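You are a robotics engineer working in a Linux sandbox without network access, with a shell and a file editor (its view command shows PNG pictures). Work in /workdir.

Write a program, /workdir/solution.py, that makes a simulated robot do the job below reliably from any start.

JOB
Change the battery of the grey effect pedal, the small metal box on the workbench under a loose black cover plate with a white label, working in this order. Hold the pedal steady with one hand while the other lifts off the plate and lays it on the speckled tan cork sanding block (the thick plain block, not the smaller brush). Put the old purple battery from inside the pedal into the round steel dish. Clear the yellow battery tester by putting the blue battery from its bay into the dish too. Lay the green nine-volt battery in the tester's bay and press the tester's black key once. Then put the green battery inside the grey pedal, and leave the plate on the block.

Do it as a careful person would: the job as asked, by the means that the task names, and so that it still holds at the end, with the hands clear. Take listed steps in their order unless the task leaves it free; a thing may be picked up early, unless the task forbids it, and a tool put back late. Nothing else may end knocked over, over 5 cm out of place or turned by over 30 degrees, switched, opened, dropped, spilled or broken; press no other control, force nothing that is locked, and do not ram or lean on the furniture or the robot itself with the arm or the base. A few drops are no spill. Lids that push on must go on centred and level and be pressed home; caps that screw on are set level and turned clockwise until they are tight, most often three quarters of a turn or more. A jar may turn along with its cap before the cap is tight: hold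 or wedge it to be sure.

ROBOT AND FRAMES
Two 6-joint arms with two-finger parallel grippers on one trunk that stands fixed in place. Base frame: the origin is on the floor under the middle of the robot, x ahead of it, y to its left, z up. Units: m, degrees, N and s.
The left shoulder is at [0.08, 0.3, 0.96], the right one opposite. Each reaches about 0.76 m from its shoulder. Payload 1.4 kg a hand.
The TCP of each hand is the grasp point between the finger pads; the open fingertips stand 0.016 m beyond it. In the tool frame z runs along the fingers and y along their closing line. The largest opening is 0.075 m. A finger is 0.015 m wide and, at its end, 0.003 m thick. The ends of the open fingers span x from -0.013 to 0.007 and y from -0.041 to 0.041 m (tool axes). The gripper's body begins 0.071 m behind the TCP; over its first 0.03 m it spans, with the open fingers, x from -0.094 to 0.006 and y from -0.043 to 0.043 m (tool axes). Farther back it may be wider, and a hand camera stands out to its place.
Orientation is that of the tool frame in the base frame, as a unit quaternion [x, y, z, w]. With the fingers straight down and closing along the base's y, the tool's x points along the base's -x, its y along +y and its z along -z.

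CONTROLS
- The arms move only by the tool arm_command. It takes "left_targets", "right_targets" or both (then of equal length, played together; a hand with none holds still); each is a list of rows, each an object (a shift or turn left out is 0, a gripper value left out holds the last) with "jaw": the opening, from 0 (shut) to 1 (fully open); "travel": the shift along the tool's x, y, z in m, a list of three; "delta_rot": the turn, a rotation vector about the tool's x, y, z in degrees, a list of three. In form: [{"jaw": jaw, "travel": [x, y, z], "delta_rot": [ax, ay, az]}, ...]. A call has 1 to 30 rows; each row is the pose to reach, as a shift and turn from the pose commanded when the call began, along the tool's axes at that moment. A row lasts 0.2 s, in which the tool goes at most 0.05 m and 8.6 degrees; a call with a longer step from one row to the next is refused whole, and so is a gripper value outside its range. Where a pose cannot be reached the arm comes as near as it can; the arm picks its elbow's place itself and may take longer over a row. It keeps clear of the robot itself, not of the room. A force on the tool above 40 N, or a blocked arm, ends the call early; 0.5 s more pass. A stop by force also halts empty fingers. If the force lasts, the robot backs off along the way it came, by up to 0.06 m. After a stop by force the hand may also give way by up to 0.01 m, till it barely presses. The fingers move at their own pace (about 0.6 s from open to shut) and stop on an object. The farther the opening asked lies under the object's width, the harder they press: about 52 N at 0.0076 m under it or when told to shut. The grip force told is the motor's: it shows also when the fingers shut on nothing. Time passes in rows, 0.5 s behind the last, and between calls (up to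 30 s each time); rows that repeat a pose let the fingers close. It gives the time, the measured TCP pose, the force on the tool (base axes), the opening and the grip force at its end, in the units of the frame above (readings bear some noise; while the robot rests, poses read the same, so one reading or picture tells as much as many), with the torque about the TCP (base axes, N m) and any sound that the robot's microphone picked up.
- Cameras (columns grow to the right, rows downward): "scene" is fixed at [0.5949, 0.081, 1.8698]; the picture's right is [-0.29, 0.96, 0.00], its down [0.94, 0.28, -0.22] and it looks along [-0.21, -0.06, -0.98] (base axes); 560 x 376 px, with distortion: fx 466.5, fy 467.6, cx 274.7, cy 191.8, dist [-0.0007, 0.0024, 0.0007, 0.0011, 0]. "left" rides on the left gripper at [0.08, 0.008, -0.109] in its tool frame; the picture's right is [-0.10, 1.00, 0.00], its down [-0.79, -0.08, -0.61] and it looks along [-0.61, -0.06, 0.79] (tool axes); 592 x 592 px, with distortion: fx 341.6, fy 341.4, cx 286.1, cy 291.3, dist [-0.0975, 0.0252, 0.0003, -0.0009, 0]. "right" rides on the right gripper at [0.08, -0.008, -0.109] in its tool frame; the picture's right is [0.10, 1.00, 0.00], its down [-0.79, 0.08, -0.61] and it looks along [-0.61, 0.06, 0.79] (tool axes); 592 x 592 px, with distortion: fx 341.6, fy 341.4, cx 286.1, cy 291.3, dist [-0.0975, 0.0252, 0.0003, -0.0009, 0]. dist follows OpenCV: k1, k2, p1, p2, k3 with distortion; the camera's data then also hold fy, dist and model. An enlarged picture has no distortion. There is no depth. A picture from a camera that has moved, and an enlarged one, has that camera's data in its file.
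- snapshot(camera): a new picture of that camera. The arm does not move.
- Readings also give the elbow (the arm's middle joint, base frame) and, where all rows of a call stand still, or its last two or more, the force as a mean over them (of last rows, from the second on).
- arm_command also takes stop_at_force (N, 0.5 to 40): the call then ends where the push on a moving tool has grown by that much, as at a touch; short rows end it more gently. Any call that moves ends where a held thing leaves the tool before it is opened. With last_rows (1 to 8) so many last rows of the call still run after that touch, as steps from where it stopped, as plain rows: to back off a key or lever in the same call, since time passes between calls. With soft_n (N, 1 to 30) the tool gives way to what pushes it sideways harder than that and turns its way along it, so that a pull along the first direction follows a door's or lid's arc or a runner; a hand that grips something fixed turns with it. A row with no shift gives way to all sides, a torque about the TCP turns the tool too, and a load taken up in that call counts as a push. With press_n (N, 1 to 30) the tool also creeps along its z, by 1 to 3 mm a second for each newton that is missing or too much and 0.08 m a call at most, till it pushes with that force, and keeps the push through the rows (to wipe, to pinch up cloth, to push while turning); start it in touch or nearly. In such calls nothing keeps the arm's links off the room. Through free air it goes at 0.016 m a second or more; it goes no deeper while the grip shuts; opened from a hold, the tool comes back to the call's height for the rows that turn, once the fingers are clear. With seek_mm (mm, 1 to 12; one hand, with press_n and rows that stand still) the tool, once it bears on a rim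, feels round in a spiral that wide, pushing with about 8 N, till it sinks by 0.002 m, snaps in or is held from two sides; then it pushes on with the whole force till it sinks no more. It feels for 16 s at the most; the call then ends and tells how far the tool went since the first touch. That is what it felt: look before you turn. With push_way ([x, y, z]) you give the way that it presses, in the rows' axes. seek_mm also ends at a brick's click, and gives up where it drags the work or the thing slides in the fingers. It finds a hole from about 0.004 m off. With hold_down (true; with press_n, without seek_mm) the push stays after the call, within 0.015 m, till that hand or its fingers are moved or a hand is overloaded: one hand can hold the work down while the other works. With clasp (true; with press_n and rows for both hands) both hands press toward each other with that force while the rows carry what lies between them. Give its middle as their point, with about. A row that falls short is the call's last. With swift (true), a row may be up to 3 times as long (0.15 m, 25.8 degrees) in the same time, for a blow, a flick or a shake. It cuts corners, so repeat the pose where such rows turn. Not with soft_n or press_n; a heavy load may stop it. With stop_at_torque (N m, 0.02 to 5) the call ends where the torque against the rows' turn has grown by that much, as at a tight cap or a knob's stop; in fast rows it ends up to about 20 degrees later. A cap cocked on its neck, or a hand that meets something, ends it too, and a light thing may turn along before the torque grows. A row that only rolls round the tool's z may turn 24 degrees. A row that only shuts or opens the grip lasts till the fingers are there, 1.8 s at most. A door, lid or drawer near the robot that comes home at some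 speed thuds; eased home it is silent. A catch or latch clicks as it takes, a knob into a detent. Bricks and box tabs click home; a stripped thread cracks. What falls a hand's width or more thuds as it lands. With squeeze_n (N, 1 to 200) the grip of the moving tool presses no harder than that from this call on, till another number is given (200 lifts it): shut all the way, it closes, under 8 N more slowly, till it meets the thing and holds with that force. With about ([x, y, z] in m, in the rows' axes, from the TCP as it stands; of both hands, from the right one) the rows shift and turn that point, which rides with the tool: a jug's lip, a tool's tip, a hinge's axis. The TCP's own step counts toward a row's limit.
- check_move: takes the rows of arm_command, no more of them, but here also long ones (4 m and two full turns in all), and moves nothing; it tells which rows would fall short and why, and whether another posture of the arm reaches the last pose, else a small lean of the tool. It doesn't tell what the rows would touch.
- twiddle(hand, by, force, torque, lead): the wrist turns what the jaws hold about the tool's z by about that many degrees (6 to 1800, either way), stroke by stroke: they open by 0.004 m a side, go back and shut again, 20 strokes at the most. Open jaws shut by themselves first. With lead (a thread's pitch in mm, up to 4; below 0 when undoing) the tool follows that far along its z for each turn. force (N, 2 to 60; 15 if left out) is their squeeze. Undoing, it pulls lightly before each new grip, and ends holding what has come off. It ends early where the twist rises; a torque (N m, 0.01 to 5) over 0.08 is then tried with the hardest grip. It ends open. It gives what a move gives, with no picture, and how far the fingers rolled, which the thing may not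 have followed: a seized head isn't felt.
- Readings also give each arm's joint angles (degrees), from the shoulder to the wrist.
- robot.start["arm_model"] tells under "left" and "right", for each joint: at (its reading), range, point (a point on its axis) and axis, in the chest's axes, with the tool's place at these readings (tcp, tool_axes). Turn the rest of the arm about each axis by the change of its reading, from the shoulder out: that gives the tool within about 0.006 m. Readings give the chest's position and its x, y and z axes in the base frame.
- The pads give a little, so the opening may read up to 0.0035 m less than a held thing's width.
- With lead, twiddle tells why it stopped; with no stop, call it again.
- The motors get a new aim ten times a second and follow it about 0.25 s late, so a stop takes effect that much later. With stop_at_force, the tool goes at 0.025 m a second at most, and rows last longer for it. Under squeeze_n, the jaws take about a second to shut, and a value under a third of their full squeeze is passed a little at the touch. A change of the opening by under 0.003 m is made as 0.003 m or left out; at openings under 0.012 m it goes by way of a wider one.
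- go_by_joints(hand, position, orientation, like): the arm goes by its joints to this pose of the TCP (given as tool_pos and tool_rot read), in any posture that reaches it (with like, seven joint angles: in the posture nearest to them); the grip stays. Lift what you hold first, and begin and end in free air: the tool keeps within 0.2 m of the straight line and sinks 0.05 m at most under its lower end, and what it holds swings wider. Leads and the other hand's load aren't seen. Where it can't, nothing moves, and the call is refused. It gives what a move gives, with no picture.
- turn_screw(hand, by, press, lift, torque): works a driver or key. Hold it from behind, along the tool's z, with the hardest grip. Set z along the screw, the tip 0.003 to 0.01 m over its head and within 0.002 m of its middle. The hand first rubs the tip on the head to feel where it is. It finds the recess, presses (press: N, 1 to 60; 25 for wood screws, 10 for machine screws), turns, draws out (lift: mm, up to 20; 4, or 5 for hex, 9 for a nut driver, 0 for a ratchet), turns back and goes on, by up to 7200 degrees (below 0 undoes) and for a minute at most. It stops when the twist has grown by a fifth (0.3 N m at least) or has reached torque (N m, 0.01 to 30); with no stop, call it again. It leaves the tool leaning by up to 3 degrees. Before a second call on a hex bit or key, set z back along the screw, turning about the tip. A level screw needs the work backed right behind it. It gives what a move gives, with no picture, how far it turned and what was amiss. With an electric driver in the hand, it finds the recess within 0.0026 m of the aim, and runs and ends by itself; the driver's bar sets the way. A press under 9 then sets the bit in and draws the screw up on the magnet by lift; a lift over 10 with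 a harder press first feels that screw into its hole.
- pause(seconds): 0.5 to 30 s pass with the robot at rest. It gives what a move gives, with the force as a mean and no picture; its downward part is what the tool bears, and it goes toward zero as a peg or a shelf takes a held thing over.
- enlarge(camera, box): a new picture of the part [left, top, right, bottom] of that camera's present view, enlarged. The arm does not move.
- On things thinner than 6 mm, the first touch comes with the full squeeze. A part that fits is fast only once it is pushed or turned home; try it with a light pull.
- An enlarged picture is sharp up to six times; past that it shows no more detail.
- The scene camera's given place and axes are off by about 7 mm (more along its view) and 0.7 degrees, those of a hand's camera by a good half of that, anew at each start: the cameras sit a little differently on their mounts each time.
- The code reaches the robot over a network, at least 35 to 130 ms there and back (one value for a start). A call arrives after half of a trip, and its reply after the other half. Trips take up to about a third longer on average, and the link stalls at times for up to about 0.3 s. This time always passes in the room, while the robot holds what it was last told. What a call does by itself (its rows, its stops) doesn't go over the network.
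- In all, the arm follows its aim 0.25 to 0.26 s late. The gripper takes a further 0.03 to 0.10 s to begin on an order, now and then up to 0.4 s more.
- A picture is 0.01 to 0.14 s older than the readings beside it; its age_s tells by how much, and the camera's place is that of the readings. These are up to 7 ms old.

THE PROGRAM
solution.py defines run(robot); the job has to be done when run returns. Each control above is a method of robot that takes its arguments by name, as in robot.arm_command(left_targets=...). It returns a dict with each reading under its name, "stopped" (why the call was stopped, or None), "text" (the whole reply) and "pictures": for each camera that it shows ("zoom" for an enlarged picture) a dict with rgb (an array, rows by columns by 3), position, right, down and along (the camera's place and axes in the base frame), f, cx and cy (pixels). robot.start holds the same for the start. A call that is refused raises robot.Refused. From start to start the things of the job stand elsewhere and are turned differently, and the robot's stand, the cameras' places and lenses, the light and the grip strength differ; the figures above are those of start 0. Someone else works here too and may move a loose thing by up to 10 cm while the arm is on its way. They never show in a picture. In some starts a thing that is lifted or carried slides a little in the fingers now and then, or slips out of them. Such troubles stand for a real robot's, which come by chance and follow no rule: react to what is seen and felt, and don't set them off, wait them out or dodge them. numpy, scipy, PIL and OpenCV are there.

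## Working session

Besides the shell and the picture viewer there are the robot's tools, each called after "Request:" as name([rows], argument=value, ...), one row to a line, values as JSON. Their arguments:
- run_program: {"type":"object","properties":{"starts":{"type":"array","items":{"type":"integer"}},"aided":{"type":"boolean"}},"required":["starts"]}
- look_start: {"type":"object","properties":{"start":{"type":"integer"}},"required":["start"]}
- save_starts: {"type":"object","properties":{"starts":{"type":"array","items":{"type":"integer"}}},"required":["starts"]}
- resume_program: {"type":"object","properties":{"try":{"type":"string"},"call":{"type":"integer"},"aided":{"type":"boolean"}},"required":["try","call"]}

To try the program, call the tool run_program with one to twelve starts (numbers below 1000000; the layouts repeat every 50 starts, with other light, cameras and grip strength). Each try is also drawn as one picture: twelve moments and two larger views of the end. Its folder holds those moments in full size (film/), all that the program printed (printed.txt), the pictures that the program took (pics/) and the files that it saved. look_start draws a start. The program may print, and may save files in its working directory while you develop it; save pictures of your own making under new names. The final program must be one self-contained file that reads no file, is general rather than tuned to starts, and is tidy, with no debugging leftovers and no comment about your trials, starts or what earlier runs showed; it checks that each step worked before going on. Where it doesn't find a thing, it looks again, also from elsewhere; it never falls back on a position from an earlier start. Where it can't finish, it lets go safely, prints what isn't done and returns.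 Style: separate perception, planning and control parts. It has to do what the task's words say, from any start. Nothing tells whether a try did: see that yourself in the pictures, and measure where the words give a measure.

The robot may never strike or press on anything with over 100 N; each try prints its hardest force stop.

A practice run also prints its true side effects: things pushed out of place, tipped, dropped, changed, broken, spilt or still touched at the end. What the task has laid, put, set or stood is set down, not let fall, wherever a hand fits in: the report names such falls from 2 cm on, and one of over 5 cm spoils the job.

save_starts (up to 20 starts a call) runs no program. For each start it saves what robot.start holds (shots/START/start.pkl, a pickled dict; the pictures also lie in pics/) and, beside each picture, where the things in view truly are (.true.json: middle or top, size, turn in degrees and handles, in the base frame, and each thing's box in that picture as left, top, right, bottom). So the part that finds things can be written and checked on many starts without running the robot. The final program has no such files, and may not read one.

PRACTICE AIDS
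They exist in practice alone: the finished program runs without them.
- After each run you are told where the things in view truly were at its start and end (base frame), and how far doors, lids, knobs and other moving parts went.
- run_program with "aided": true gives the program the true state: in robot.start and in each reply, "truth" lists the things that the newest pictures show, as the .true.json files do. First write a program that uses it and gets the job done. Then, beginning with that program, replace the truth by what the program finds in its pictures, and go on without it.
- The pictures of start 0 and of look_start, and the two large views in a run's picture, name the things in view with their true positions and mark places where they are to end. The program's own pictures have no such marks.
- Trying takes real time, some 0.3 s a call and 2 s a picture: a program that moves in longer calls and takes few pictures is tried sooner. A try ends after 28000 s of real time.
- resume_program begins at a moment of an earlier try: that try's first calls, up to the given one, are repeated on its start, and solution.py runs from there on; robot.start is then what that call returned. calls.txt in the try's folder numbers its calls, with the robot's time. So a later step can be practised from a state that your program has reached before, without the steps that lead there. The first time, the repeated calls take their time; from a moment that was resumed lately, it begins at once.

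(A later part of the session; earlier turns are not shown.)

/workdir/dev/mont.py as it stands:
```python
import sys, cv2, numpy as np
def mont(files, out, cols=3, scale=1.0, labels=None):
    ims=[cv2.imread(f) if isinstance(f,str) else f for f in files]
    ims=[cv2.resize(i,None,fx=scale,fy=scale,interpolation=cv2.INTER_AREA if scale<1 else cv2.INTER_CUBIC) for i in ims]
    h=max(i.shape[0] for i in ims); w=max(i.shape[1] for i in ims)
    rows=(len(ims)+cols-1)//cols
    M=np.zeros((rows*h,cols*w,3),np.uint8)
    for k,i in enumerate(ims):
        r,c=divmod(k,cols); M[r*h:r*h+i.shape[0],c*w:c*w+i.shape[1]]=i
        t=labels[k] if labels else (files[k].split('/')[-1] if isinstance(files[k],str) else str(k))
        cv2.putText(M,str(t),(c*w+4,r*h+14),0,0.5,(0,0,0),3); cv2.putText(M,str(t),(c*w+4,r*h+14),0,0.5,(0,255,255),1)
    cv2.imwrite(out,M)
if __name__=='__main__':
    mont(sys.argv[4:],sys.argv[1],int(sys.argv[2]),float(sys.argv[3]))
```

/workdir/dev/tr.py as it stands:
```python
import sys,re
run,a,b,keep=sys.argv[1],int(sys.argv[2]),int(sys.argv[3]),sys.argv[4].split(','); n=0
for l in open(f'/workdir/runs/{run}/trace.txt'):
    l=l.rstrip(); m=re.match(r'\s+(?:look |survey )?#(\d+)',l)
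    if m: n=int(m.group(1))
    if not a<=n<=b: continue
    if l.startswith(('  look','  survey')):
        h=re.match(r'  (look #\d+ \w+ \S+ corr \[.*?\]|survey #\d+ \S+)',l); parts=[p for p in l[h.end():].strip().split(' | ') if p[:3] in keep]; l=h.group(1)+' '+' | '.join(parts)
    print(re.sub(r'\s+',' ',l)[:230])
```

```bash
cd /workdir/runs; python3 ../dev/tr.py 028_start51 255 268 gre,tes;  cd 028_start51; python3 ../../dev/mont.py ../../view/a.png 3 0.6 v256_right.jpg v258_right.jpg v260_right.jpg v265_right.jpg v228_right.jpg v239_right.jpg
```

```text
 #255 t=647 right rows=19 [ 521.1 -138.7 991.7] w=68.4 g=0 F= [-3.2 -1.8 -0.7]
look #256 right 3.5s/m34 corr [ 0.3 0.4 -0.5 0.1 -0.1 -0.1] tes 0.88/220 e[ 2.9 -0.3 0. ]-0 | gre 0.16/16 e[ 4.3 -0.8 -0.2]-2
 plan 2.1s ('right green battery cost 19.85 at [ 552.4 -125.6 924.5] yaw 1 pitch 26 roll -1 open 68', '->', 'pedal', '')
 approach right green battery cost 19.85 at [ 552.4 -125.6 924.5] yaw 1 pitch 26 roll -1 open 68
 #257 t=654 right rows=4 [ 551.9 -130.8 945. ] w=68.4 g=0 F= [-1.3 -2.1 0.1]
look #258 right 8.4s/m28 corr [0. 0. 0. 0. 0. 0.] tes? 0.26/77 e[ 2.9 -0.3 0. ]-0 | gre? 0.16/39 e[ 4.3 -0.8 -0.2]-2
 #259 t=664 right rows=2 [ 553.3 -131. 930.9] w=68.4 g=0 F= [1.8 0.2 1.8]
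look #260 right 4.5s/m28 corr [-1. -0.1 0.3 -0.1 -0.1 0. ] tes 0.87/211 e[ 4.2 -0.4 0. ]-0 | gre 0.07/8 e[ 5.9 -0.3 -0.2]-2
 steer miss [1.1 0.6 4.4 0.2] angle 0.5
 #261 t=670 right rows=2 [ 555.1 -129.1 934.6] w=68.4 g=0 F= [6.3 2.2 0.8]
 #262 t=670 right rows=2 [ 554.7 -128.9 934.1] w=68.4 g=0 F= [3.1 0.7 0.5]
 #263 t=672 right rows=2 [ 551.1 -131. 931.1] w=68.4 g=0 F= [-4.4 -1.5 -2.3]
 #264 t=673 right rows=2 [ 554.8 -129.2 932. ] w=68.4 g=0 F= [5.8 3.1 0. ]
look #265 right 10.2s/m29 corr [-0.7 -1.2 -9.3 -0.4 0.5 0. ] tes 0.74/208 e[13.6 2.3 0. ]-2 | gre 0.78/48 e[13.6 2.4 -2.6]44
PRINT Trying again: the green battery is not where it was.
 #266 t=685 right rows=4 [ 553.4 -129.2 953.1] w=68.4 g=0 F= [-9.7 -4.4 -4.2]
 #267 t=690 right rows=22 [ 264.1 -330.2 1053. ] w=68.4 g=0 F= [-0.4 1. -2.7]
survey #268 2.1s tes 0.81/198 e[13.6 2.3 0. ]-2 | gre 0.70/33 e[13.6 2.4 -2.6]44
MOVE green battery
INSPECT green battery
```

View /workdir/view/a.png

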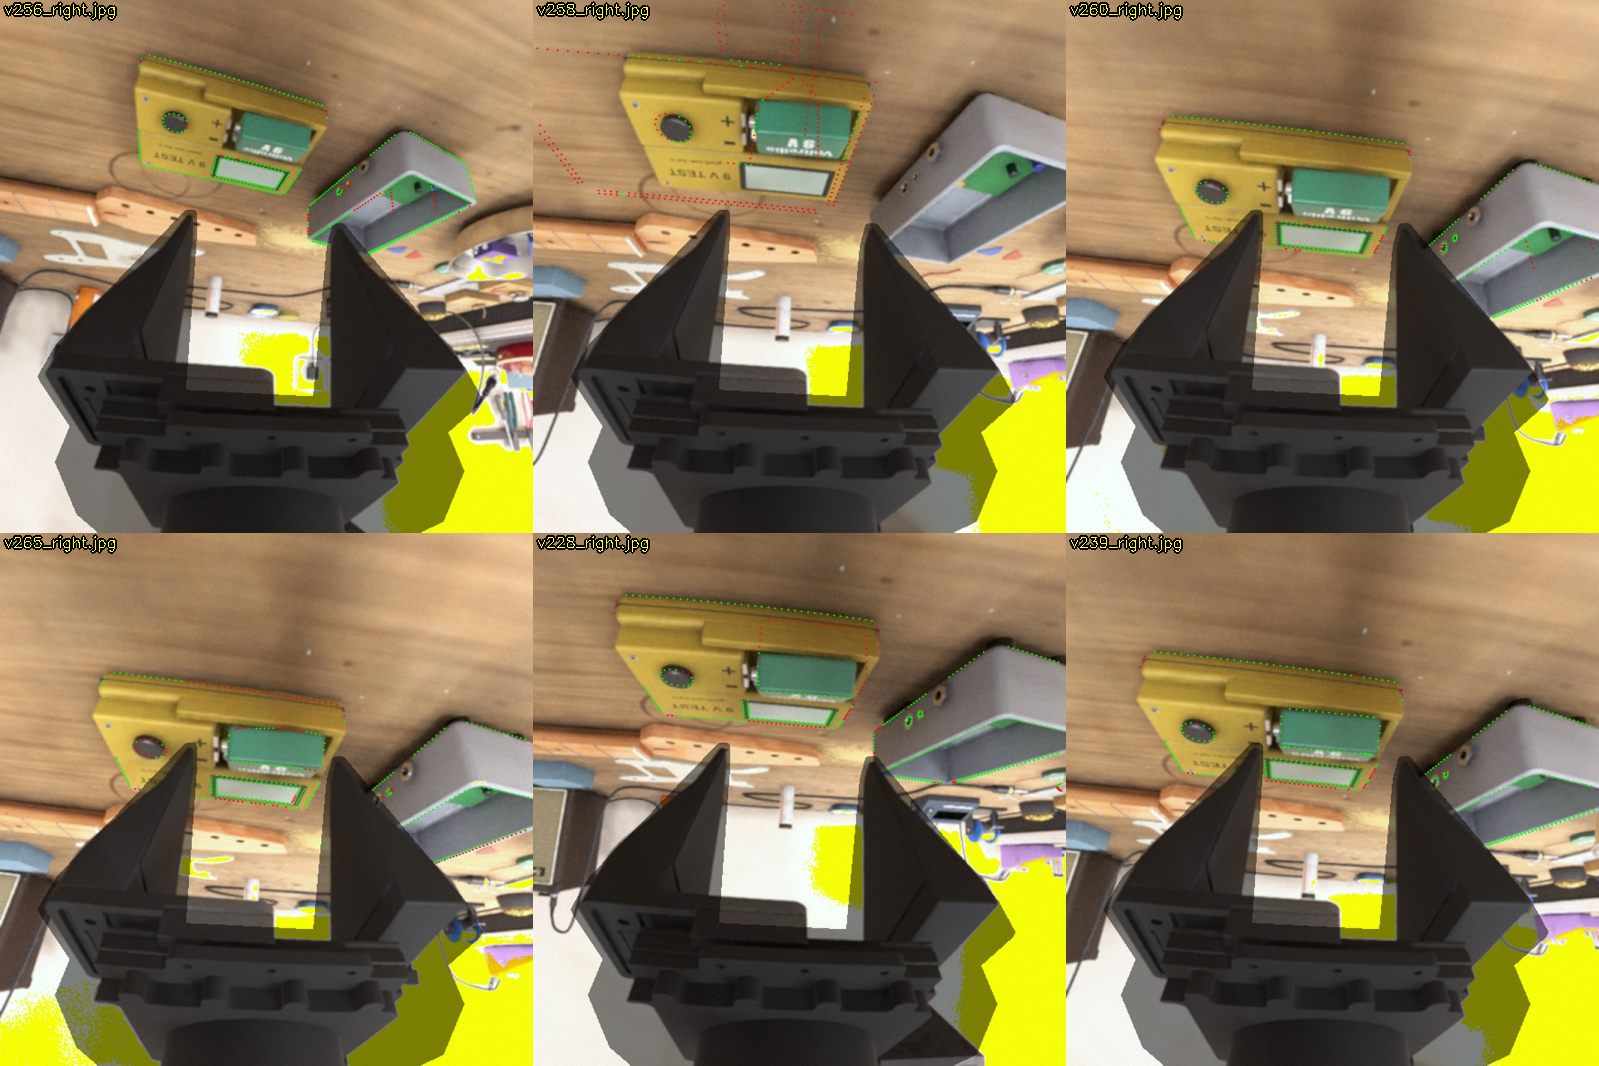

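```bash
cd /workdir; wc -l src/*.py dev/dbg.py; cat src/10_geometry.py src/20_shapes.py
```

```text
   105 src/10_geometry.py
   274 src/20_shapes.py
   338 src/30_vision.py
    75 src/32_search.py
   278 src/34_scene.py
   130 src/40_arm_model.py
   130 src/41_goals.py
   351 src/42_grasps.py
    95 src/60_drive.py
   211 src/62_hand.py
   158 src/64_lookout.py
   273 src/70_job.py
    89 dev/dbg.py
  2507 total
import collections
import functools
import heapq
import itertools
import math

import cv2
import numpy as np
from scipy.spatial.distance import cdist
from scipy.spatial.transform import Rotation

# ======================================================================================
# Geometry
# ======================================================================================

MM = 0.001
BENCH = 0.88
OPENING = 0.075
X, Y, Z = np.eye(3)
FINGERS_DOWN = np.diag([-1.0, 1.0, -1.0])


def turn(axis, degrees):
    return Rotation.from_rotvec(np.asarray(axis, float) * math.radians(degrees)).as_matrix()


def rotvec(matrix):
    return Rotation.from_matrix(matrix).as_rotvec()


def unit(v):
    return v / np.maximum(np.linalg.norm(v, axis=-1, keepdims=True), 1e-12)


def ramp(values, low, high):
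    return np.clip((values - low) / (high - low), 0, 1)


def wrap(degrees, period=360.0):
    return (degrees + period / 2) % period - period / 2


def lean(yaw, pitch, roll=0.0):
    """Tool axes: fingers down, rolled sideways, swung ahead by pitch, all turned by yaw."""
    return turn(Z, yaw) @ turn(Y, -pitch) @ turn(X, roll) @ FINGERS_DOWN


class Pose:
    """A rigid placement, or an array of them; `a @ b` chains two and `a(points)` maps points."""

    def __init__(self, p=(0.0, 0.0, 0.0), R=np.eye(3)):
        self.p, self.R = np.array(p, float), np.array(R, float)

    @staticmethod
    def stack(poses):
        return Pose(np.reshape([pose.p for pose in poses], (-1, 3)),
                    np.reshape([pose.R for pose in poses], (-1, 3, 3)))

    def __getitem__(self, index):
        return Pose(self.p[index], self.R[index])

    def __matmul__(self, other):
        return Pose(self.p + (self.R @ other.p[..., None])[..., 0], self.R @ other.R)

    def __call__(self, points):
        return np.asarray(points, float) @ self.R.T + self.p

    def inverse(self):
        return Pose(-self.R.T @ self.p, self.R.T)

    def local(self, points):
        return (np.asarray(points, float) - self.p) @ self.R

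    def shifted(self, by):
        return Pose(self.p + by, self.R)

    def raised(self, by):
        return self.shifted(Z * by)

    def nudged(self, twist):
        """Shifted by twist[:3] and turned about its own origin by twist[3:] (base axes)."""
        return Pose(self.p + twist[:3], Rotation.from_rotvec(twist[3:]).as_matrix() @ self.R)

    def twist_to(self, other):
        return np.r_[other.p - self.p, rotvec(other.R @ self.R.T)]

    def toward(self, other, share):
        return self.nudged(self.twist_to(other) * share)

    def gap(self, other):
        """Distance and angle (degrees) to another pose."""
        twist = self.twist_to(other)
        return np.linalg.norm(twist[:3]), math.degrees(np.linalg.norm(twist[3:]))

    @property
    def yaw(self):
        return math.degrees(math.atan2(self.R[1, 0], self.R[0, 0]))


def spread(shift, degrees, lift=None, tilt=None):
    """Covariance of a twist; height and tilt may have spreads of their own."""
    lift, tilt = shift if lift is None else lift, degrees if tilt is None else tilt
    return np.diag(np.r_[shift, shift, lift, np.radians([tilt, tilt, degrees])] ** 2 + 1e-14)


# ======================================================================================
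# Shapes of the things and of the hand (mm, about each thing's middle)
# ======================================================================================

def _chroma(weights):
    return lambda rgb: 3 * (rgb @ np.float32(weights)) / (rgb.sum(-1) + 45)


def _light(rgb):
    return rgb.mean(-1) / (0.35 * rgb.mean() + 35)


def _cork(rgb):
    """Brightness with the dark specks of cork filled in."""
    return cv2.morphologyEx(_light(rgb), cv2.MORPH_CLOSE,
                            cv2.getStructuringElement(cv2.MORPH_ELLIPSE, (7, 7)))


def _speckle(rgb):
    """Where a tan surface is rough in all directions, as cork is and wood grain is not."""
    shade, bends = np.log(rgb[..., 2] + 20), []
    for step in ((2, 0), (0, 2), (1, 1), (1, -1)):
        beside = np.roll(shade, step, (0, 1)) + np.roll(shade, np.negative(step), (0, 1))
        bends.append(cv2.GaussianBlur(np.abs(2 * shade - beside), (0, 0), 1.5))
    rough, tan = np.min(bends, 0), ramp(CHANNELS["warm"](rgb), 0.3, 0.6)
    usual = np.median(rough[tan >= min(0.5, tan.max())])
    mask = cv2.morphologyEx(np.float32(ramp(rough / (usual + 1e-6), 1.7, 3.0) * tan),
                            cv2.MORPH_CLOSE, np.ones((7, 7)))
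    mask = cv2.erode(cv2.medianBlur(mask, 5), np.ones((3, 3)))
    return cv2.GaussianBlur(mask, (0, 0), 0.8) + 0.5 * _cork(rgb)


# Picture channels, each scaled so that a clear edge is a step of about 1.
CHANNELS = {
    "light": _light,
    "cork": _cork,
    "speckle": _speckle,
    "backdrop": lambda rgb: (2 * rgb[..., 0] - rgb[..., 2]) / (0.7 * rgb.mean() + 70),
    "warm": _chroma([2.0, 0.0, -2.0]),
    "yellow": _chroma([0.0, 2.0, -2.0]),
    "green": _chroma([-1.0, 1.3, -0.3]),
    "blue": _chroma([-0.7, -0.3, 1.0]),
    "purple": _chroma([0.4, -1.8, 1.4]),
}
CHANNEL_NAMES = list(CHANNELS)

# The bench's wood (red, green, blue), and each battery's range of hue and least saturation.
WOOD = np.array([1.25, 1.0, 0.71])
TINTS = {"green": (128, 190, 0.10), "blue": (205, 237, 0.22), "purple": (243, 320, 0.15)}


def tint(rgb, colour):
    """How much each pixel has of a battery's colour, from 0 to 1."""
    hue, saturation, value = np.moveaxis(cv2.cvtColor(rgb, cv2.COLOR_RGB2HSV), -1, 0)
    low, high, least = TINTS[colour]
    return (ramp(saturation * value / (value + 12), 0.6 * least, 1.4 * least)
            * ramp(hue, low - 5, low + 5) * ramp(hue, high + 5, high - 5))


# The floor of the tester's bay, the top of its key, and the floor of the pedal's compartment.
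BAY, KEY, COMPARTMENT = np.array([(-27, -18, 1), (35, -18.2, 18), (29, 0, -8)]) * MM


def within(xs, ys):
    return lambda x, y: (x >= xs[0]) & (x <= xs[1]) & (y >= ys[0]) & (y <= ys[1])


def around(half_x, half_y):
    return within((-half_x, half_x), (-half_y, half_y))


def disc(radius):
    return lambda x, y: np.hypot(x, y) <= radius


class Shape:
    """What a thing looks like (edges, patches on its top) and the room that it takes (boxes)."""

    STEP = 3.0

    def __init__(self, period=180, colour=None):
        """`period`: the turn (degrees) after which the top view is about the same again."""
        self.period, self.colour = period, colour
        self.twins = [Pose()] + [Pose(X * -3 * MM * bool(colour), turn(Z, 180))] * (period == 180)
        self.rows, self.patches, self.boxes = [], [], []
        self.side_rows = self.middles = self.halves = self.extent = self.foot = self.balls = None

    def edge(self, a, b, face, side, channel, sign, radius=None):
        a, b = np.array(a, float), np.array(b, float)
        count = max(1, round(np.linalg.norm(b - a) / self.STEP))
        for share in (np.arange(count) + 0.5) / count:
            self.rows.append(np.r_[(a + (b - a) * share) * MM, unit(b - a), face, side,
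                                   -1.0 if radius is None else radius * MM,
                                   CHANNEL_NAMES.index(channel), sign])
        return self

    def line(self, a, b, z, channel, sign):
        """A level line; the channel changes by `sign` from its left to its right."""
        side = unit(np.array([b[1] - a[1], a[0] - b[0], 0.0]))
        return self.edge((*a, z), (*b, z), Z, side, channel, sign)

    def rectangle(self, xs, ys, z, channel, sign, corner=1.0):
        """A level rectangle; the channel changes by `sign` from inside to outside."""
        corners = np.array([(xs[0], ys[0]), (xs[1], ys[0]), (xs[1], ys[1]), (xs[0], ys[1])], float)
        for a, b in zip(corners, np.roll(corners, -1, 0)):
            self.line(a + unit(b - a) * corner, b - unit(b - a) * corner, z, channel, sign)
        return self

    def circle(self, x, y, z, radius, channel, sign):
        count = int(np.clip(2 * np.pi * radius / self.STEP, 10, 90))
        angles = np.linspace(0, 2 * np.pi, count + 1)
        ring = np.c_[x + radius * np.cos(angles), y + radius * np.sin(angles)]
        for a, b in zip(ring, ring[1:]):
            self.line(a, b, z, channel, sign)
        return self

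    def socket(self, middle, radius):
        """A dark round hole in a wall that faces -y."""
        ring = [turn(Y, angle)[:, 0] for angle in range(0, 361, 36)]
        for a, b in zip(ring, ring[1:]):
            self.edge(middle + radius * a, middle + radius * b, -Y, unit(a + b), "light", 1)
        return self

    def outline(self, xs, ys, zs, radius, channel, sign, corner=None):
        """The silhouette of a box with rounded edges (`corner`: radius of the upright ones)."""
        limits, axes = np.array([xs, ys, zs], float), np.eye(3)
        corner = radius if corner is None else corner
        for k in range(3):
            i, j = (k + 1) % 3, (k + 2) % 3
            r, trim = (corner, radius) if k == 2 else (radius, corner)
            for si, sj in itertools.product((-1, 1), repeat=2):
                a = np.zeros(3)
                a[i], a[j] = limits[i, int(si > 0)] - si * r, limits[j, int(sj > 0)] - sj * r
                self.edge(a + axes[k] * (limits[k, 0] + trim), a + axes[k] * (limits[k, 1] - trim),
                           axes[i] * si, axes[j] * sj, channel, sign, r)
        return self

    def patch(self, look, weight, area, hole=None):
        """Part of the top view that has (weight > 0) or lacks a look; areas test x, y."""
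        self.patches.append((look, weight, area, hole or (lambda x, y: x != x)))
        return self

    def box(self, xs, ys, zs):
        self.boxes.append(np.array([xs, ys, zs], float).T * MM)
        return self

    def done(self):
        self.rows = np.array(self.rows)
        boxes = np.array(self.boxes).reshape(-1, 2, 3)
        self.middles, self.halves = boxes.mean(1), (boxes[:, 1] - boxes[:, 0]) / 2
        self.extent, self.foot = np.abs(boxes).max((0, 1), initial=0), -boxes[..., 2].min(initial=0)
        grid = np.array(list(itertools.product(np.linspace(-1, 1, 9), np.linspace(-1, 1, 5), (-1, 1))))
        self.balls = np.c_[grid * self.extent, np.zeros(len(grid))]
        return self

    def distance(self, points):
        """Signed distance of points (in the thing's frame) from its solid parts."""
        over = np.abs(points[:, None] - self.middles) - self.halves
        return (np.linalg.norm(np.maximum(over, 0), axis=2) + np.minimum(over.max(2), 0)).min(1)

    def blocks(self, eye, points, swell):
        """Which of the sight lines from eye to points pass through the solid parts, swollen."""
        ray = (points - eye)[:, None]
        ray = np.where(np.abs(ray) < 1e-9, 1e-9, ray)
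        core = np.maximum(self.halves + swell, 0.2 * MM)
        a, b = (self.middles - core - eye) / ray, (self.middles + core - eye) / ray
        enter, leave = np.minimum(a, b).max(2), np.maximum(a, b).min(2)
        return ((enter < leave) & (enter > 0) & (enter < 1)).any(1)


class DishShape(Shape):
    RIM, FLOOR, TOP, BOTTOM, WALL = 75.0, 62.0, 21.0, -7.5, 5.0

    def distance(self, points):
        flat, half = np.c_[np.hypot(points[:, 0], points[:, 1]), points[:, 2]] / MM, self.WALL / 2
        section = np.array([(0, self.BOTTOM - half), (self.FLOOR + half, self.BOTTOM - half),
                            (self.RIM - half, self.TOP - half)])
        nearest = []
        for a, way in zip(section, np.diff(section, axis=0)):
            share = np.clip((flat - a) @ way / (way @ way), 0, 1)
            nearest.append(np.linalg.norm(flat - a - share[:, None] * way, axis=1))
        return (np.min(nearest, 0) - half) * MM

    def blocks(self, eye, points, swell):
        heights = np.linspace(self.BOTTOM + 1, self.TOP - 1, 12) * MM
        share = (heights - eye[2]) / np.minimum(points[:, 2:] - eye[2], -1e-6)
        reach = np.linalg.norm(eye[:2] + share[..., None] * (points - eye)[:, None, :2], axis=2)
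        inside = reach < np.linspace(self.FLOOR + 1.5, self.RIM - 3, 12) * MM
        return (inside & (share < 1)).any(1) & (~inside & (share < 1)).any(1)


def plate_shape():
    shape = Shape().rectangle((-35, 35), (-15.7, 15.7), 2.8, "light", -1)
    for s in (1, -1):
        shape.line((-50 * s, -34.8 * s), (50 * s, -34.8 * s), 1.8, "light", 1)
        shape.line((58.8 * s, -25.5 * s), (58.8 * s, 25.5 * s), 1.8, "light", 1)
    for sx, sy in itertools.product((1, -1), repeat=2):
        shape.circle(54.8 * sx, 30.8 * sy, 1.5, 1.6, "light", 1)
    shape.patch("dark", 0.7, around(56, 32), around(38, 19)).patch("dark", -0.5, around(33, 13))
    shape.patch("pale", 0.3, around(33, 13)).patch("dark", -0.3, around(70, 46), around(62, 38))
    return shape.box((-60, 60), (-36, 36), (-1.5, 1.5)).done()


def pedal_shape():
    """Seen from low down, the sockets in its side tell how far off it is."""
    shape = Shape().outline((-61, 61), (-37, 37), (-11, 24), 0.8, "warm", 1, corner=6)
    shape.rectangle((-58, 58), (-34, 34), 24, "light", 1, corner=4)
    side = Shape().socket((8, -37.5, 0), 3.1).socket((-4, -37.5, 0), 1.9).socket((-24, -40, -2), 2.4)
    shape.side_rows = np.array(shape.rows + side.rows)
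    for s in (1, -1):
        shape.box(sorted((58 * s, 61 * s)), (-37, 37), (-11, 24))
        shape.box((-61, 61), sorted((34 * s, 37 * s)), (-11, 24))
    shape.patch("wood", -1, around(59, 35)).patch("wood", 1, around(78, 54), around(66, 42))
    shape.box((-32, -16), (-43, -37), (-10, 6))
    return shape.box((-61, 61), (-37, 37), (-11, -8)).box((-55, 55), (-31, 31), (-24, -11)).done()


def tester_shape():
    shape = Shape(360).rectangle((-48.5, 1.5), (8.6, 30.6), 13.6, "light", -1)
    shape.rectangle((-51.8, 4.8), (6.1, 33), 13.4, "yellow", 1, corner=2)
    shape.circle(35, -18.2, 17, 7.8, "yellow", 1)
    shape.outline((-59.6, 60.1), (-40.3, 39.7), (-11, 13), 2.5, "yellow", -1)
    # Along the bay and the key the case is lower than its overall box.
    shape.rows = [r for r in shape.rows if r[12] < 0 or r[1] > 0 or r[2] < 0]
    shape.patch("yellow", 1, around(58, 38), within((-56, 6), (-36, 34)))
    shape.patch("yellow", -0.5, within((-50, 3), (7, 32)))
    shape.patch("yellow", -0.7, around(72, 52), around(63, 43))
    shape.box((-60, 60), (-40, 40), (-13, 1)).box((-60, 60), (-1, 40), (1, 13))
    shape.box((1, 60), (-35, -1), (1, 13)).box((27, 43), (-26, -10), (13, 18))
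    return shape.box((-60, 18), (-40, -35), (1, 9)).box((-60, -55), (-35, -1), (1, 9)).done()


def block_shape():
    """From above its bright top tells best, from low down its rough silhouette."""
    side = Shape().outline((-55, 55), (-31, 31), (-15, 15), 2.0, "speckle", -1)
    # Smooth sandpaper covers the lower part of the long sides.
    side.rows = [r for r in side.rows if r[2] > 0 or abs(r[4]) > 0.5]
    for s in (1, -1):
        side.edge((-53, 31 * s, 2), (53, 31 * s, 2), s * Y, -Z, "speckle", -1)
    shape = Shape().rectangle((-54.5, 54.5), (-30.5, 30.5), 14, "cork", -1, corner=4)
    shape.side_rows = np.array(side.rows)
    shape.patch("speckled", 1, around(52, 28)).patch("speckled", -1, around(70, 46), around(59, 35))
    return shape.box((-55, 55), (-31, 31), (-15, 15)).done()


def dish_shape():
    shape = DishShape(1).circle(0, 0, DishShape.TOP, DishShape.RIM + 0.5, "warm", 1)
    shape.patch("pale", 1, disc(72)).patch("pale", -1, disc(92), disc(78))
    return shape.box((-75, 75), (-75, 75), (-21, 21)).done()


def battery_shape(colour):
    """The terminals are at the +x end, the print on the +z face."""
    shape = Shape(colour=colour).outline((-23.6, 20.5), (-12.7, 12.7), (-8.3, 8.3), 2.0, colour, -1)
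    shape.patch(colour, 1.3, within((-23, 20), (-12, 12)))
    shape.patch(colour, -1.3, within((-34, 31), (-23, 23)), within((-26, 23), (-15, 15)))
    return shape.box((-24, 24), (-13, 13), (-8.5, 8.5)).done()


def fingers_shape(opening):
    """The outlines of both fingertips as the hand's camera sees them, in the tool frame."""
    shape = Shape()
    shape.STEP = 1.2
    for s in (1, -1):
        def at(x, y, z):
            return x, s * (opening / MM / 2 + y), z
        for a, b, side in ((at(6.5, 3.2, 13), at(6.5, 6.8, -12), s * Y),
                           (at(6.0, 0.3, 15.8), at(6.0, 2.5, 15.8), Z),
                           (at(5.0, 0, 16), at(-4, 0, 16), -s * Y),
                           (at(-6, 0, 15), at(-28, 0.5, -9), -s * Y)):
            shape.edge(a, b, X, side, "backdrop", 1)
    return shape.done()
```

```bash
cd /workdir; cat src/30_vision.py
```

```text
# ======================================================================================
# Perception: pictures, and fitting shapes to them
# ======================================================================================

# How well the pose of a thing is known: from afar, from close by, after a touch, after a fall.
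ROUGH, FINE = spread(4 * MM, 4, 0, 0), spread(0.8 * MM, 0.8, 0, 0)
TOUCHED, TUMBLED = spread(3 * MM, 4, 0.3 * MM, 0.3), spread(5 * MM, 10, 4 * MM, 14)


class View:
    """One picture with its lens, and the pose at which its camera is believed to be."""

    def __init__(self, picture, gains=1.0):
        self.rgb = np.float32(picture["rgb"] * gains)
        axes = np.array([picture["right"], picture["down"], picture["along"]]).T
        self.pose = Pose(picture["position"], Rotation.from_matrix(axes).as_matrix())
        self.focal = np.array([picture["f"], picture.get("fy", picture["f"])])
        self.centre = np.array([picture["cx"], picture["cy"]])
        self.dist = picture.get("dist", np.zeros(5))
        self.size = np.array(self.rgb.shape[1::-1])
        self.covered = np.zeros(self.rgb.shape[:2], bool)
        self._cache = {}

    def project(self, points, pose=None):
        local = (pose or self.pose).local(points)
        depth = np.maximum(local[..., 2], 1e-3)
        x, y = np.clip(local[..., 0] / depth, -1e3, 1e3), np.clip(local[..., 1] / depth, -1e3, 1e3)
        k1, k2, p1, p2, k3 = self.dist
        r = np.minimum(x * x + y * y, 2.5)
        gain = 1 + r * (k1 + r * (k2 + r * k3))
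        bent = (x * gain + 2 * p1 * x * y + p2 * (r + 2 * x * x),
                y * gain + 2 * p2 * x * y + p1 * (r + 2 * y * y))
        return np.stack(bent, -1) * self.focal + self.centre

    def shows(self, pixels, border=4):
        inside = ((pixels > border) & (pixels < self.size - 1 - border)).all(-1)
        u, v = np.moveaxis(np.clip(pixels, 0, self.size - 1).astype(int), -1, 0)
        return inside & ~self.covered[v, u]

    def cover(self, points, radii):
        """Mark the hull of these balls as hidden."""
        depth = self.pose.local(points)[:, 2]
        ahead = depth > 0.02
        if ahead.any():
            ring = np.exp(1j * np.arange(8) * np.pi / 4).view(float).reshape(-1, 2)
            rims = (self.project(points[ahead])[:, None]
                    + ring * (radii[ahead] * self.focal[0] / depth[ahead])[:, None, None])
            hull = cv2.convexHull(np.int32(np.clip(rims, -5000, 5000)).reshape(-1, 2))
            cv2.fillConvexPoly(self.covered.view(np.uint8), hull, 1)

    def balance(self):
        """Take the colour cast out of the picture, going by the bench's wood; gives the gains."""
        bench = np.mgrid[0.36:0.7:0.005, -0.4:0.4:0.005, BENCH:1].reshape(3, -1).T
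        pixels = self.project(bench)
        u, v = pixels[self.shows(pixels)].astype(int).T
        ratios = self.rgb[v, u] / np.maximum(self.rgb[v, u, 1:2], 1)
        wood = ratios[(ratios[:, 0] - ratios[:, 2] > 0.15) & (self.rgb[v, u, 1] > 50)]
        gains = np.clip(WOOD / np.median(wood, 0), 0.8, 1.2) ** 0.65 if len(wood) > 200 else 1.0
        self.rgb, self._cache = np.float32(self.rgb * gains), {}
        return gains

    def channel(self, name):
        if name not in self._cache:
            self._cache[name] = np.float32(CHANNELS[name](cv2.GaussianBlur(self.rgb, (0, 0), 0.7)))
        return self._cache[name]

    def sample(self, image, pixels):
        pixels = np.float32(np.clip(pixels, -1e4, 1e4))
        return cv2.remap(image, pixels[..., 0], pixels[..., 1], cv2.INTER_LINEAR,
                         borderMode=cv2.BORDER_REPLICATE)

    def response(self, channel, sector, shrink):
        """How much of an edge faces the way of `sector` (of 16), in a shrunk picture."""
        key = (channel, sector, shrink)
        if key not in self._cache:
            if (channel, shrink) not in self._cache:
                small = cv2.resize(self.channel(channel), None, fx=1 / shrink, fy=1 / shrink,
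                                   interpolation=cv2.INTER_AREA)
                self._cache[channel, shrink] = [cv2.Sobel(small, cv2.CV_32F, *d) / 4
                                                for d in ((1, 0), (0, 1))]
            gx, gy = self._cache[channel, shrink]
            c, s = math.cos(sector * np.pi / 8), math.sin(sector * np.pi / 8)
            edge = np.clip((gx * c + gy * s - np.abs(gy * c - gx * s) - 0.04) / 0.45, 0, 1)
            edge = cv2.GaussianBlur(cv2.dilate(edge, np.ones((2, 2)), anchor=(0, 0)), (0, 0), 0.8)
            self._cache[key] = edge
        return self._cache[key]


class Thing:
    """A shape with the pose at which it is believed to be (None while that is unknown).

    `doubt` is that pose's covariance and `trust` the best match that a close picture gave it.
    A hand also has a `spine`, the middle line of its arm.
    """

    def __init__(self, name, shape, pose=None, spine=None):
        self.name, self.shape, self.pose, self.spine = name, shape, pose, spine
        self.doubt, self.trust, self.held, self.fell = ROUGH, 0.0, False, False

    @property
    def measured(self):
        return self.pose is not None and self.doubt[0, 0] < (2 * MM) ** 2

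    @property
    def top(self):
        return self.pose(self.shape.balls[:, :3])[:, 2].max()

    def at(self, pose):
        return Thing(self.name, self.shape, pose)


def in_sight(view, camera, points, owner, others):
    """Which of the points on a thing are in the picture, hidden neither by it nor by others."""
    keep = view.shows(view.project(points, camera)) & (camera.local(points)[:, 2] > 0.03)
    ends = points + unit(camera.p - points) * 2.5 * MM
    for thing in (owner, *others):
        if keep.any():
            keep[keep] = ~thing.shape.blocks(thing.pose.local(camera.p), thing.pose.local(ends[keep]),
                                             -1.2 * MM if thing is owner else 0.5 * MM)
    return keep


class Edges:
    """The edge samples of a thing that a camera should see."""

    def __init__(self, view, camera, thing, others=()):
        rows, pose = thing.shape.rows, thing.pose
        if thing.shape.side_rows is not None and unit(camera.p - pose.p)[2] < 0.56:
            rows = thing.shape.side_rows
        points = pose(rows[:, 0:3])
        tangent, face, side = (rows[:, k:k + 3] @ pose.R.T for k in (3, 6, 9))
        sight = unit(camera.p - points)
        facing, siding = (face * sight).sum(1), (side * sight).sum(1)
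        rounded = rows[:, 12] >= 0
        outward = unit(np.cross(tangent, sight))
        outward *= np.sign((outward * (face + side)).sum(1))[:, None]
        points += outward * np.maximum(rows[:, 12:13], 0)
        side = np.where(rounded[:, None], outward, side)
        keep = np.where(rounded, facing * siding < 0, facing > 0.12)
        self.possible = max(1, keep.sum())
        keep[keep] = in_sight(view, camera, points[keep], thing, others)
        self.points, self.pixels = points[keep], view.project(points[keep], camera)
        self.along = unit(view.project(self.points + tangent[keep] * 1e-4, camera) - self.pixels)
        across = view.project(self.points + side[keep] * 1e-4, camera) - self.pixels
        self.normal = self.along[:, ::-1] * [1, -1]
        self.normal *= (np.sign((self.normal * across).sum(1)) * rows[keep, 14])[:, None]
        self.channels = rows[keep, 13].astype(int)

    def __len__(self):
        return len(self.points)

    def match(self, view, reach):
        """Offset along each normal to the likeliest edge in the picture, and its strength."""
        steps = np.arange(-math.ceil(reach) - 2.0, math.ceil(reach) + 2.5, 0.5)
        line = self.pixels[:, None] + steps[:, None] * self.normal[:, None]
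        profile = np.zeros(line.shape[:2])
        for index in np.unique(self.channels):
            mine, image = self.channels == index, view.channel(CHANNEL_NAMES[index])
            profile[mine] = np.mean([view.sample(image, line[mine] + k * self.along[mine, None])
                                     for k in (-1.5, 0.0, 1.5)], 0)
        rise = profile[:, 4:] - profile[:, :-4]
        left, mid, right, steps = rise[:, :-2], rise[:, 1:-1], rise[:, 2:], steps[3:-3]
        worth = np.sqrt(np.maximum(mid, 0)) * np.exp(-0.5 * (steps / reach) ** 2)
        best = np.argmax(worth * ((mid >= left) & (mid > right)), 1)
        a, b, c = (v[np.arange(len(best)), best] for v in (left, mid, right))
        peak = (b >= a) & (b > c)
        offset = steps[best] + 0.25 * (c - a) / np.maximum(2 * b - a - c, 1e-6) * peak
        return offset, np.clip((b - 0.04) / 0.16, 0, 1) * peak


class Fit:
    """Joint fit of a camera's pose and of things' poses to the edges in one picture.

    `subjects` pairs each thing with the covariance of its pose; `others` only hide edges.
    """

    def __init__(self, view, camera_spread, subjects, others=(), camera=None):
        self.view, self.others = view, list(others)
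        self.priors = [camera or view.pose] + [thing.pose for thing, _ in subjects]
        self.spreads = [camera_spread] + [cov for _, cov in subjects]
        self.things = [thing for thing, _ in subjects]
        self.poses = list(self.priors)
        self.matched, self.seen, self.shown, self.cost = {}, {}, {}, 0.0
        self.information = self._prior()[0]

    @property
    def camera(self):
        return self.poses[0]

    def _index(self, thing):
        return 1 + [subject.name for subject in self.things].index(thing.name)

    def pose_of(self, thing):
        return self.poses[self._index(thing)]

    def covariance(self, thing=None):
        """What doubt is left about a thing's pose, or about the camera's."""
        k = 0 if thing is None else 6 * self._index(thing)
        return np.linalg.inv(self.information)[k:k + 6, k:k + 6]

    def _placed(self):
        return [thing.at(pose) for thing, pose in zip(self.things, self.poses[1:])]

    def _beside(self, thing):
        return [other for other in self._placed() + self.others if other.name != thing.name]

    def edges(self):
        return [Edges(self.view, self.camera, thing, self._beside(thing)) for thing in self._placed()]

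    def colouring(self, thing):
        """The share of a battery's visible faces that have its colour."""
        grid = np.mgrid[-1:1:13j, -1:1:7j, -1:1:5j].reshape(3, -1).T
        normals = np.where(np.abs(grid) == 1, grid, 0)
        pose, face = self.pose_of(thing), np.abs(normals).sum(1) == 1
        points = pose(grid[face] * (thing.shape.extent - X * 1.5 * MM) - X * 1.5 * MM)
        facing = np.maximum((normals[face] @ pose.R.T * unit(self.camera.p - points)).sum(1), 0)
        facing *= in_sight(self.view, self.camera, points, thing.at(pose), self._beside(thing))
        colours = self.view.sample(self.view.rgb, self.view.project(points, self.camera)[None])
        return tint(colours, thing.shape.colour)[0] @ facing / max(facing.sum(), 1.0)

    def _slopes(self, points, k):
        """Pixel motion of points on thing k for a twist of the camera and of that thing."""
        pixels = self.view.project(points, self.camera)
        shift = np.stack([(self.view.project(points + a * 1e-5, self.camera) - pixels) / 1e-5
                          for a in np.eye(3)], -1)
        slopes = np.zeros((len(points), 2, 6 * len(self.poses)))
        for index, sign in ((0, -1), (k + 1, 1)):
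            arm = (points - self.poses[index].p)[:, None]
            slopes[..., 6 * index:6 * index + 6] = sign * np.concatenate(
                [shift, np.cross(arm, shift)], -1)
        return slopes

    def _prior(self):
        weight = np.zeros((6 * len(self.poses),) * 2)
        for k, cov in enumerate(self.spreads):
            weight[6 * k:6 * k + 6, 6 * k:6 * k + 6] = np.linalg.inv(cov)
        return weight, np.concatenate([a.twist_to(b) for a, b in zip(self.priors, self.poses)])

    def _step(self, slopes, offsets, weights):
        weight, drift = self._prior()
        self.information = slopes.T @ (slopes * weights[:, None]) + weight
        step = np.linalg.solve(self.information, slopes.T @ (offsets * weights) - weight @ drift)
        self.poses = [pose.nudged(twist) for pose, twist in zip(self.poses, step.reshape(-1, 6))]

    def refine(self, reaches=(7, 5, 4, 3, 2, 1.5, 1.5)):
        for reach in reaches:
            parts = []
            for k, edges in enumerate(self.edges()):
                if len(edges):
                    offset, strength = edges.match(self.view, reach)
                    slopes = np.einsum("ni,nij->nj", edges.normal, self._slopes(edges.points, k))
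                    parts.append((slopes, offset,
                                  strength / (1 + (2 * offset / reach) ** 2) / (0.6 + 0.4 * reach) ** 2))
            if parts:
                self._step(*map(np.concatenate, zip(*parts)))
        for thing, edges in zip(self.things, self.edges()):
            good = 0.0
            if len(edges):
                offset, strength = edges.match(self.view, 2.0)
                slack = 1.0 + 0.35 * MM * self.view.focal[0] / np.linalg.norm(
                    edges.points - self.camera.p, axis=1)
                good = (strength * np.exp(-0.5 * (offset / slack) ** 2)).sum()
            self.matched[thing.name], self.seen[thing.name] = good, len(edges)
            self.shown[thing.name] = len(edges) / edges.possible
        weight, drift = self._prior()
        self.cost = drift @ weight @ drift
        return self

    def quality(self, thing):
        """The share of the thing's visible edges that the picture bears out."""
        return self.matched[thing.name] / max(self.seen[thing.name], 12)

    def search(self, draws=24, keep=3):
        """Refine from the best of several starts, each slid over the picture to fit."""
        random = np.random.default_rng(0)
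        roots = [np.linalg.cholesky(cov) for cov in self.spreads]
        edges = self.edges()
        if not sum(map(len, edges)):
            return self.refine(())
        slopes = np.concatenate([self._slopes(e.points, k) for k, e in enumerate(edges)]).mean(0)
        wander = slopes @ np.linalg.inv(self._prior()[0]) @ slopes.T
        radius = float(np.clip(3 * math.sqrt(np.linalg.eigvalsh(wander)[-1]), 8, 150))
        extent = np.ptp(np.concatenate([e.pixels for e in edges]), axis=0).max()
        shrink = int(np.clip(extent / 45, 1, 4))
        starts = []
        for draw in range(draws):
            self.poses = [prior.nudged(root @ random.normal(size=6) * (draw > 0))
                          for prior, root in zip(self.priors, roots)]
            self._slide(edges, None)
            found = self.edges()
            score, shift = self._best_shift(found, radius, shrink)
            if score > 0:
                self._slide(found, shift)
                weight, drift = self._prior()
                starts.append((score - 0.3 * drift @ weight @ drift, draw, self.poses))
        results = []
        for poses in [self.priors] + [s[2] for s in sorted(starts, reverse=True)[:keep]]:
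            self.poses = poses
            self.refine((2 * shrink + 2, 1.5 * shrink + 1.5, 4, 3, 2))
            merit = sum(self.matched.values()) - 0.25 * sum(self.seen.values()) - 0.5 * self.cost
            results.append((merit, len(results), self.poses))
        self.poses = max(results)[2]
        return self.refine((3, 2, 1.5, 1.5))

    def _slide(self, edges, shift):
        """Move the poses so that the edges land `shift` pixels on (None: where `edges` were)."""
        slopes, offsets = [], []
        for k, e in enumerate(edges):
            if len(e):
                points = e.points if shift is not None else self.poses[k + 1](
                    self.priors[k + 1].local(e.points))
                slopes.append(self._slopes(points, k))
                offsets.append(e.pixels - self.view.project(points, self.camera)
                               + (0 if shift is None else shift))
        slopes, offsets = np.concatenate(slopes), np.concatenate(offsets)
        if shift is None:
            slopes, offsets = slopes.mean(0), offsets.mean(0)
            cov = np.linalg.inv(self._prior()[0])
            step = cov @ slopes.T @ np.linalg.solve(slopes @ cov @ slopes.T + np.eye(2), offsets)
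            self.poses = [p.nudged(t) for p, t in zip(self.poses, step.reshape(-1, 6))]
        else:
            self._step(slopes.reshape(-1, slopes.shape[-1]), offsets.ravel(),
                       np.full(offsets.size, 0.1))

    def _best_shift(self, edges, radius, shrink):
        r = math.ceil(radius / shrink)
        score = np.zeros((2 * r + 1, 2 * r + 1), np.float32)
        for e in edges:
            sectors = np.round(np.arctan2(e.normal[:, 1], e.normal[:, 0]) * 8 / np.pi).astype(int) % 16
            for (u, v), sector, channel in zip((e.pixels // shrink).astype(int), sectors, e.channels):
                patch = self.view.response(CHANNEL_NAMES[channel], sector, shrink)[
                    max(v - r, 0):v + r + 1, max(u - r, 0):u + r + 1]
                top, left = max(r - v, 0), max(r - u, 0)
                score[top:top + patch.shape[0], left:left + patch.shape[1]] += patch
        v, u = np.unravel_index(score.argmax(), score.shape)
        return float(score[v, u]), np.array([u - r, v - r], float) * shrink
```

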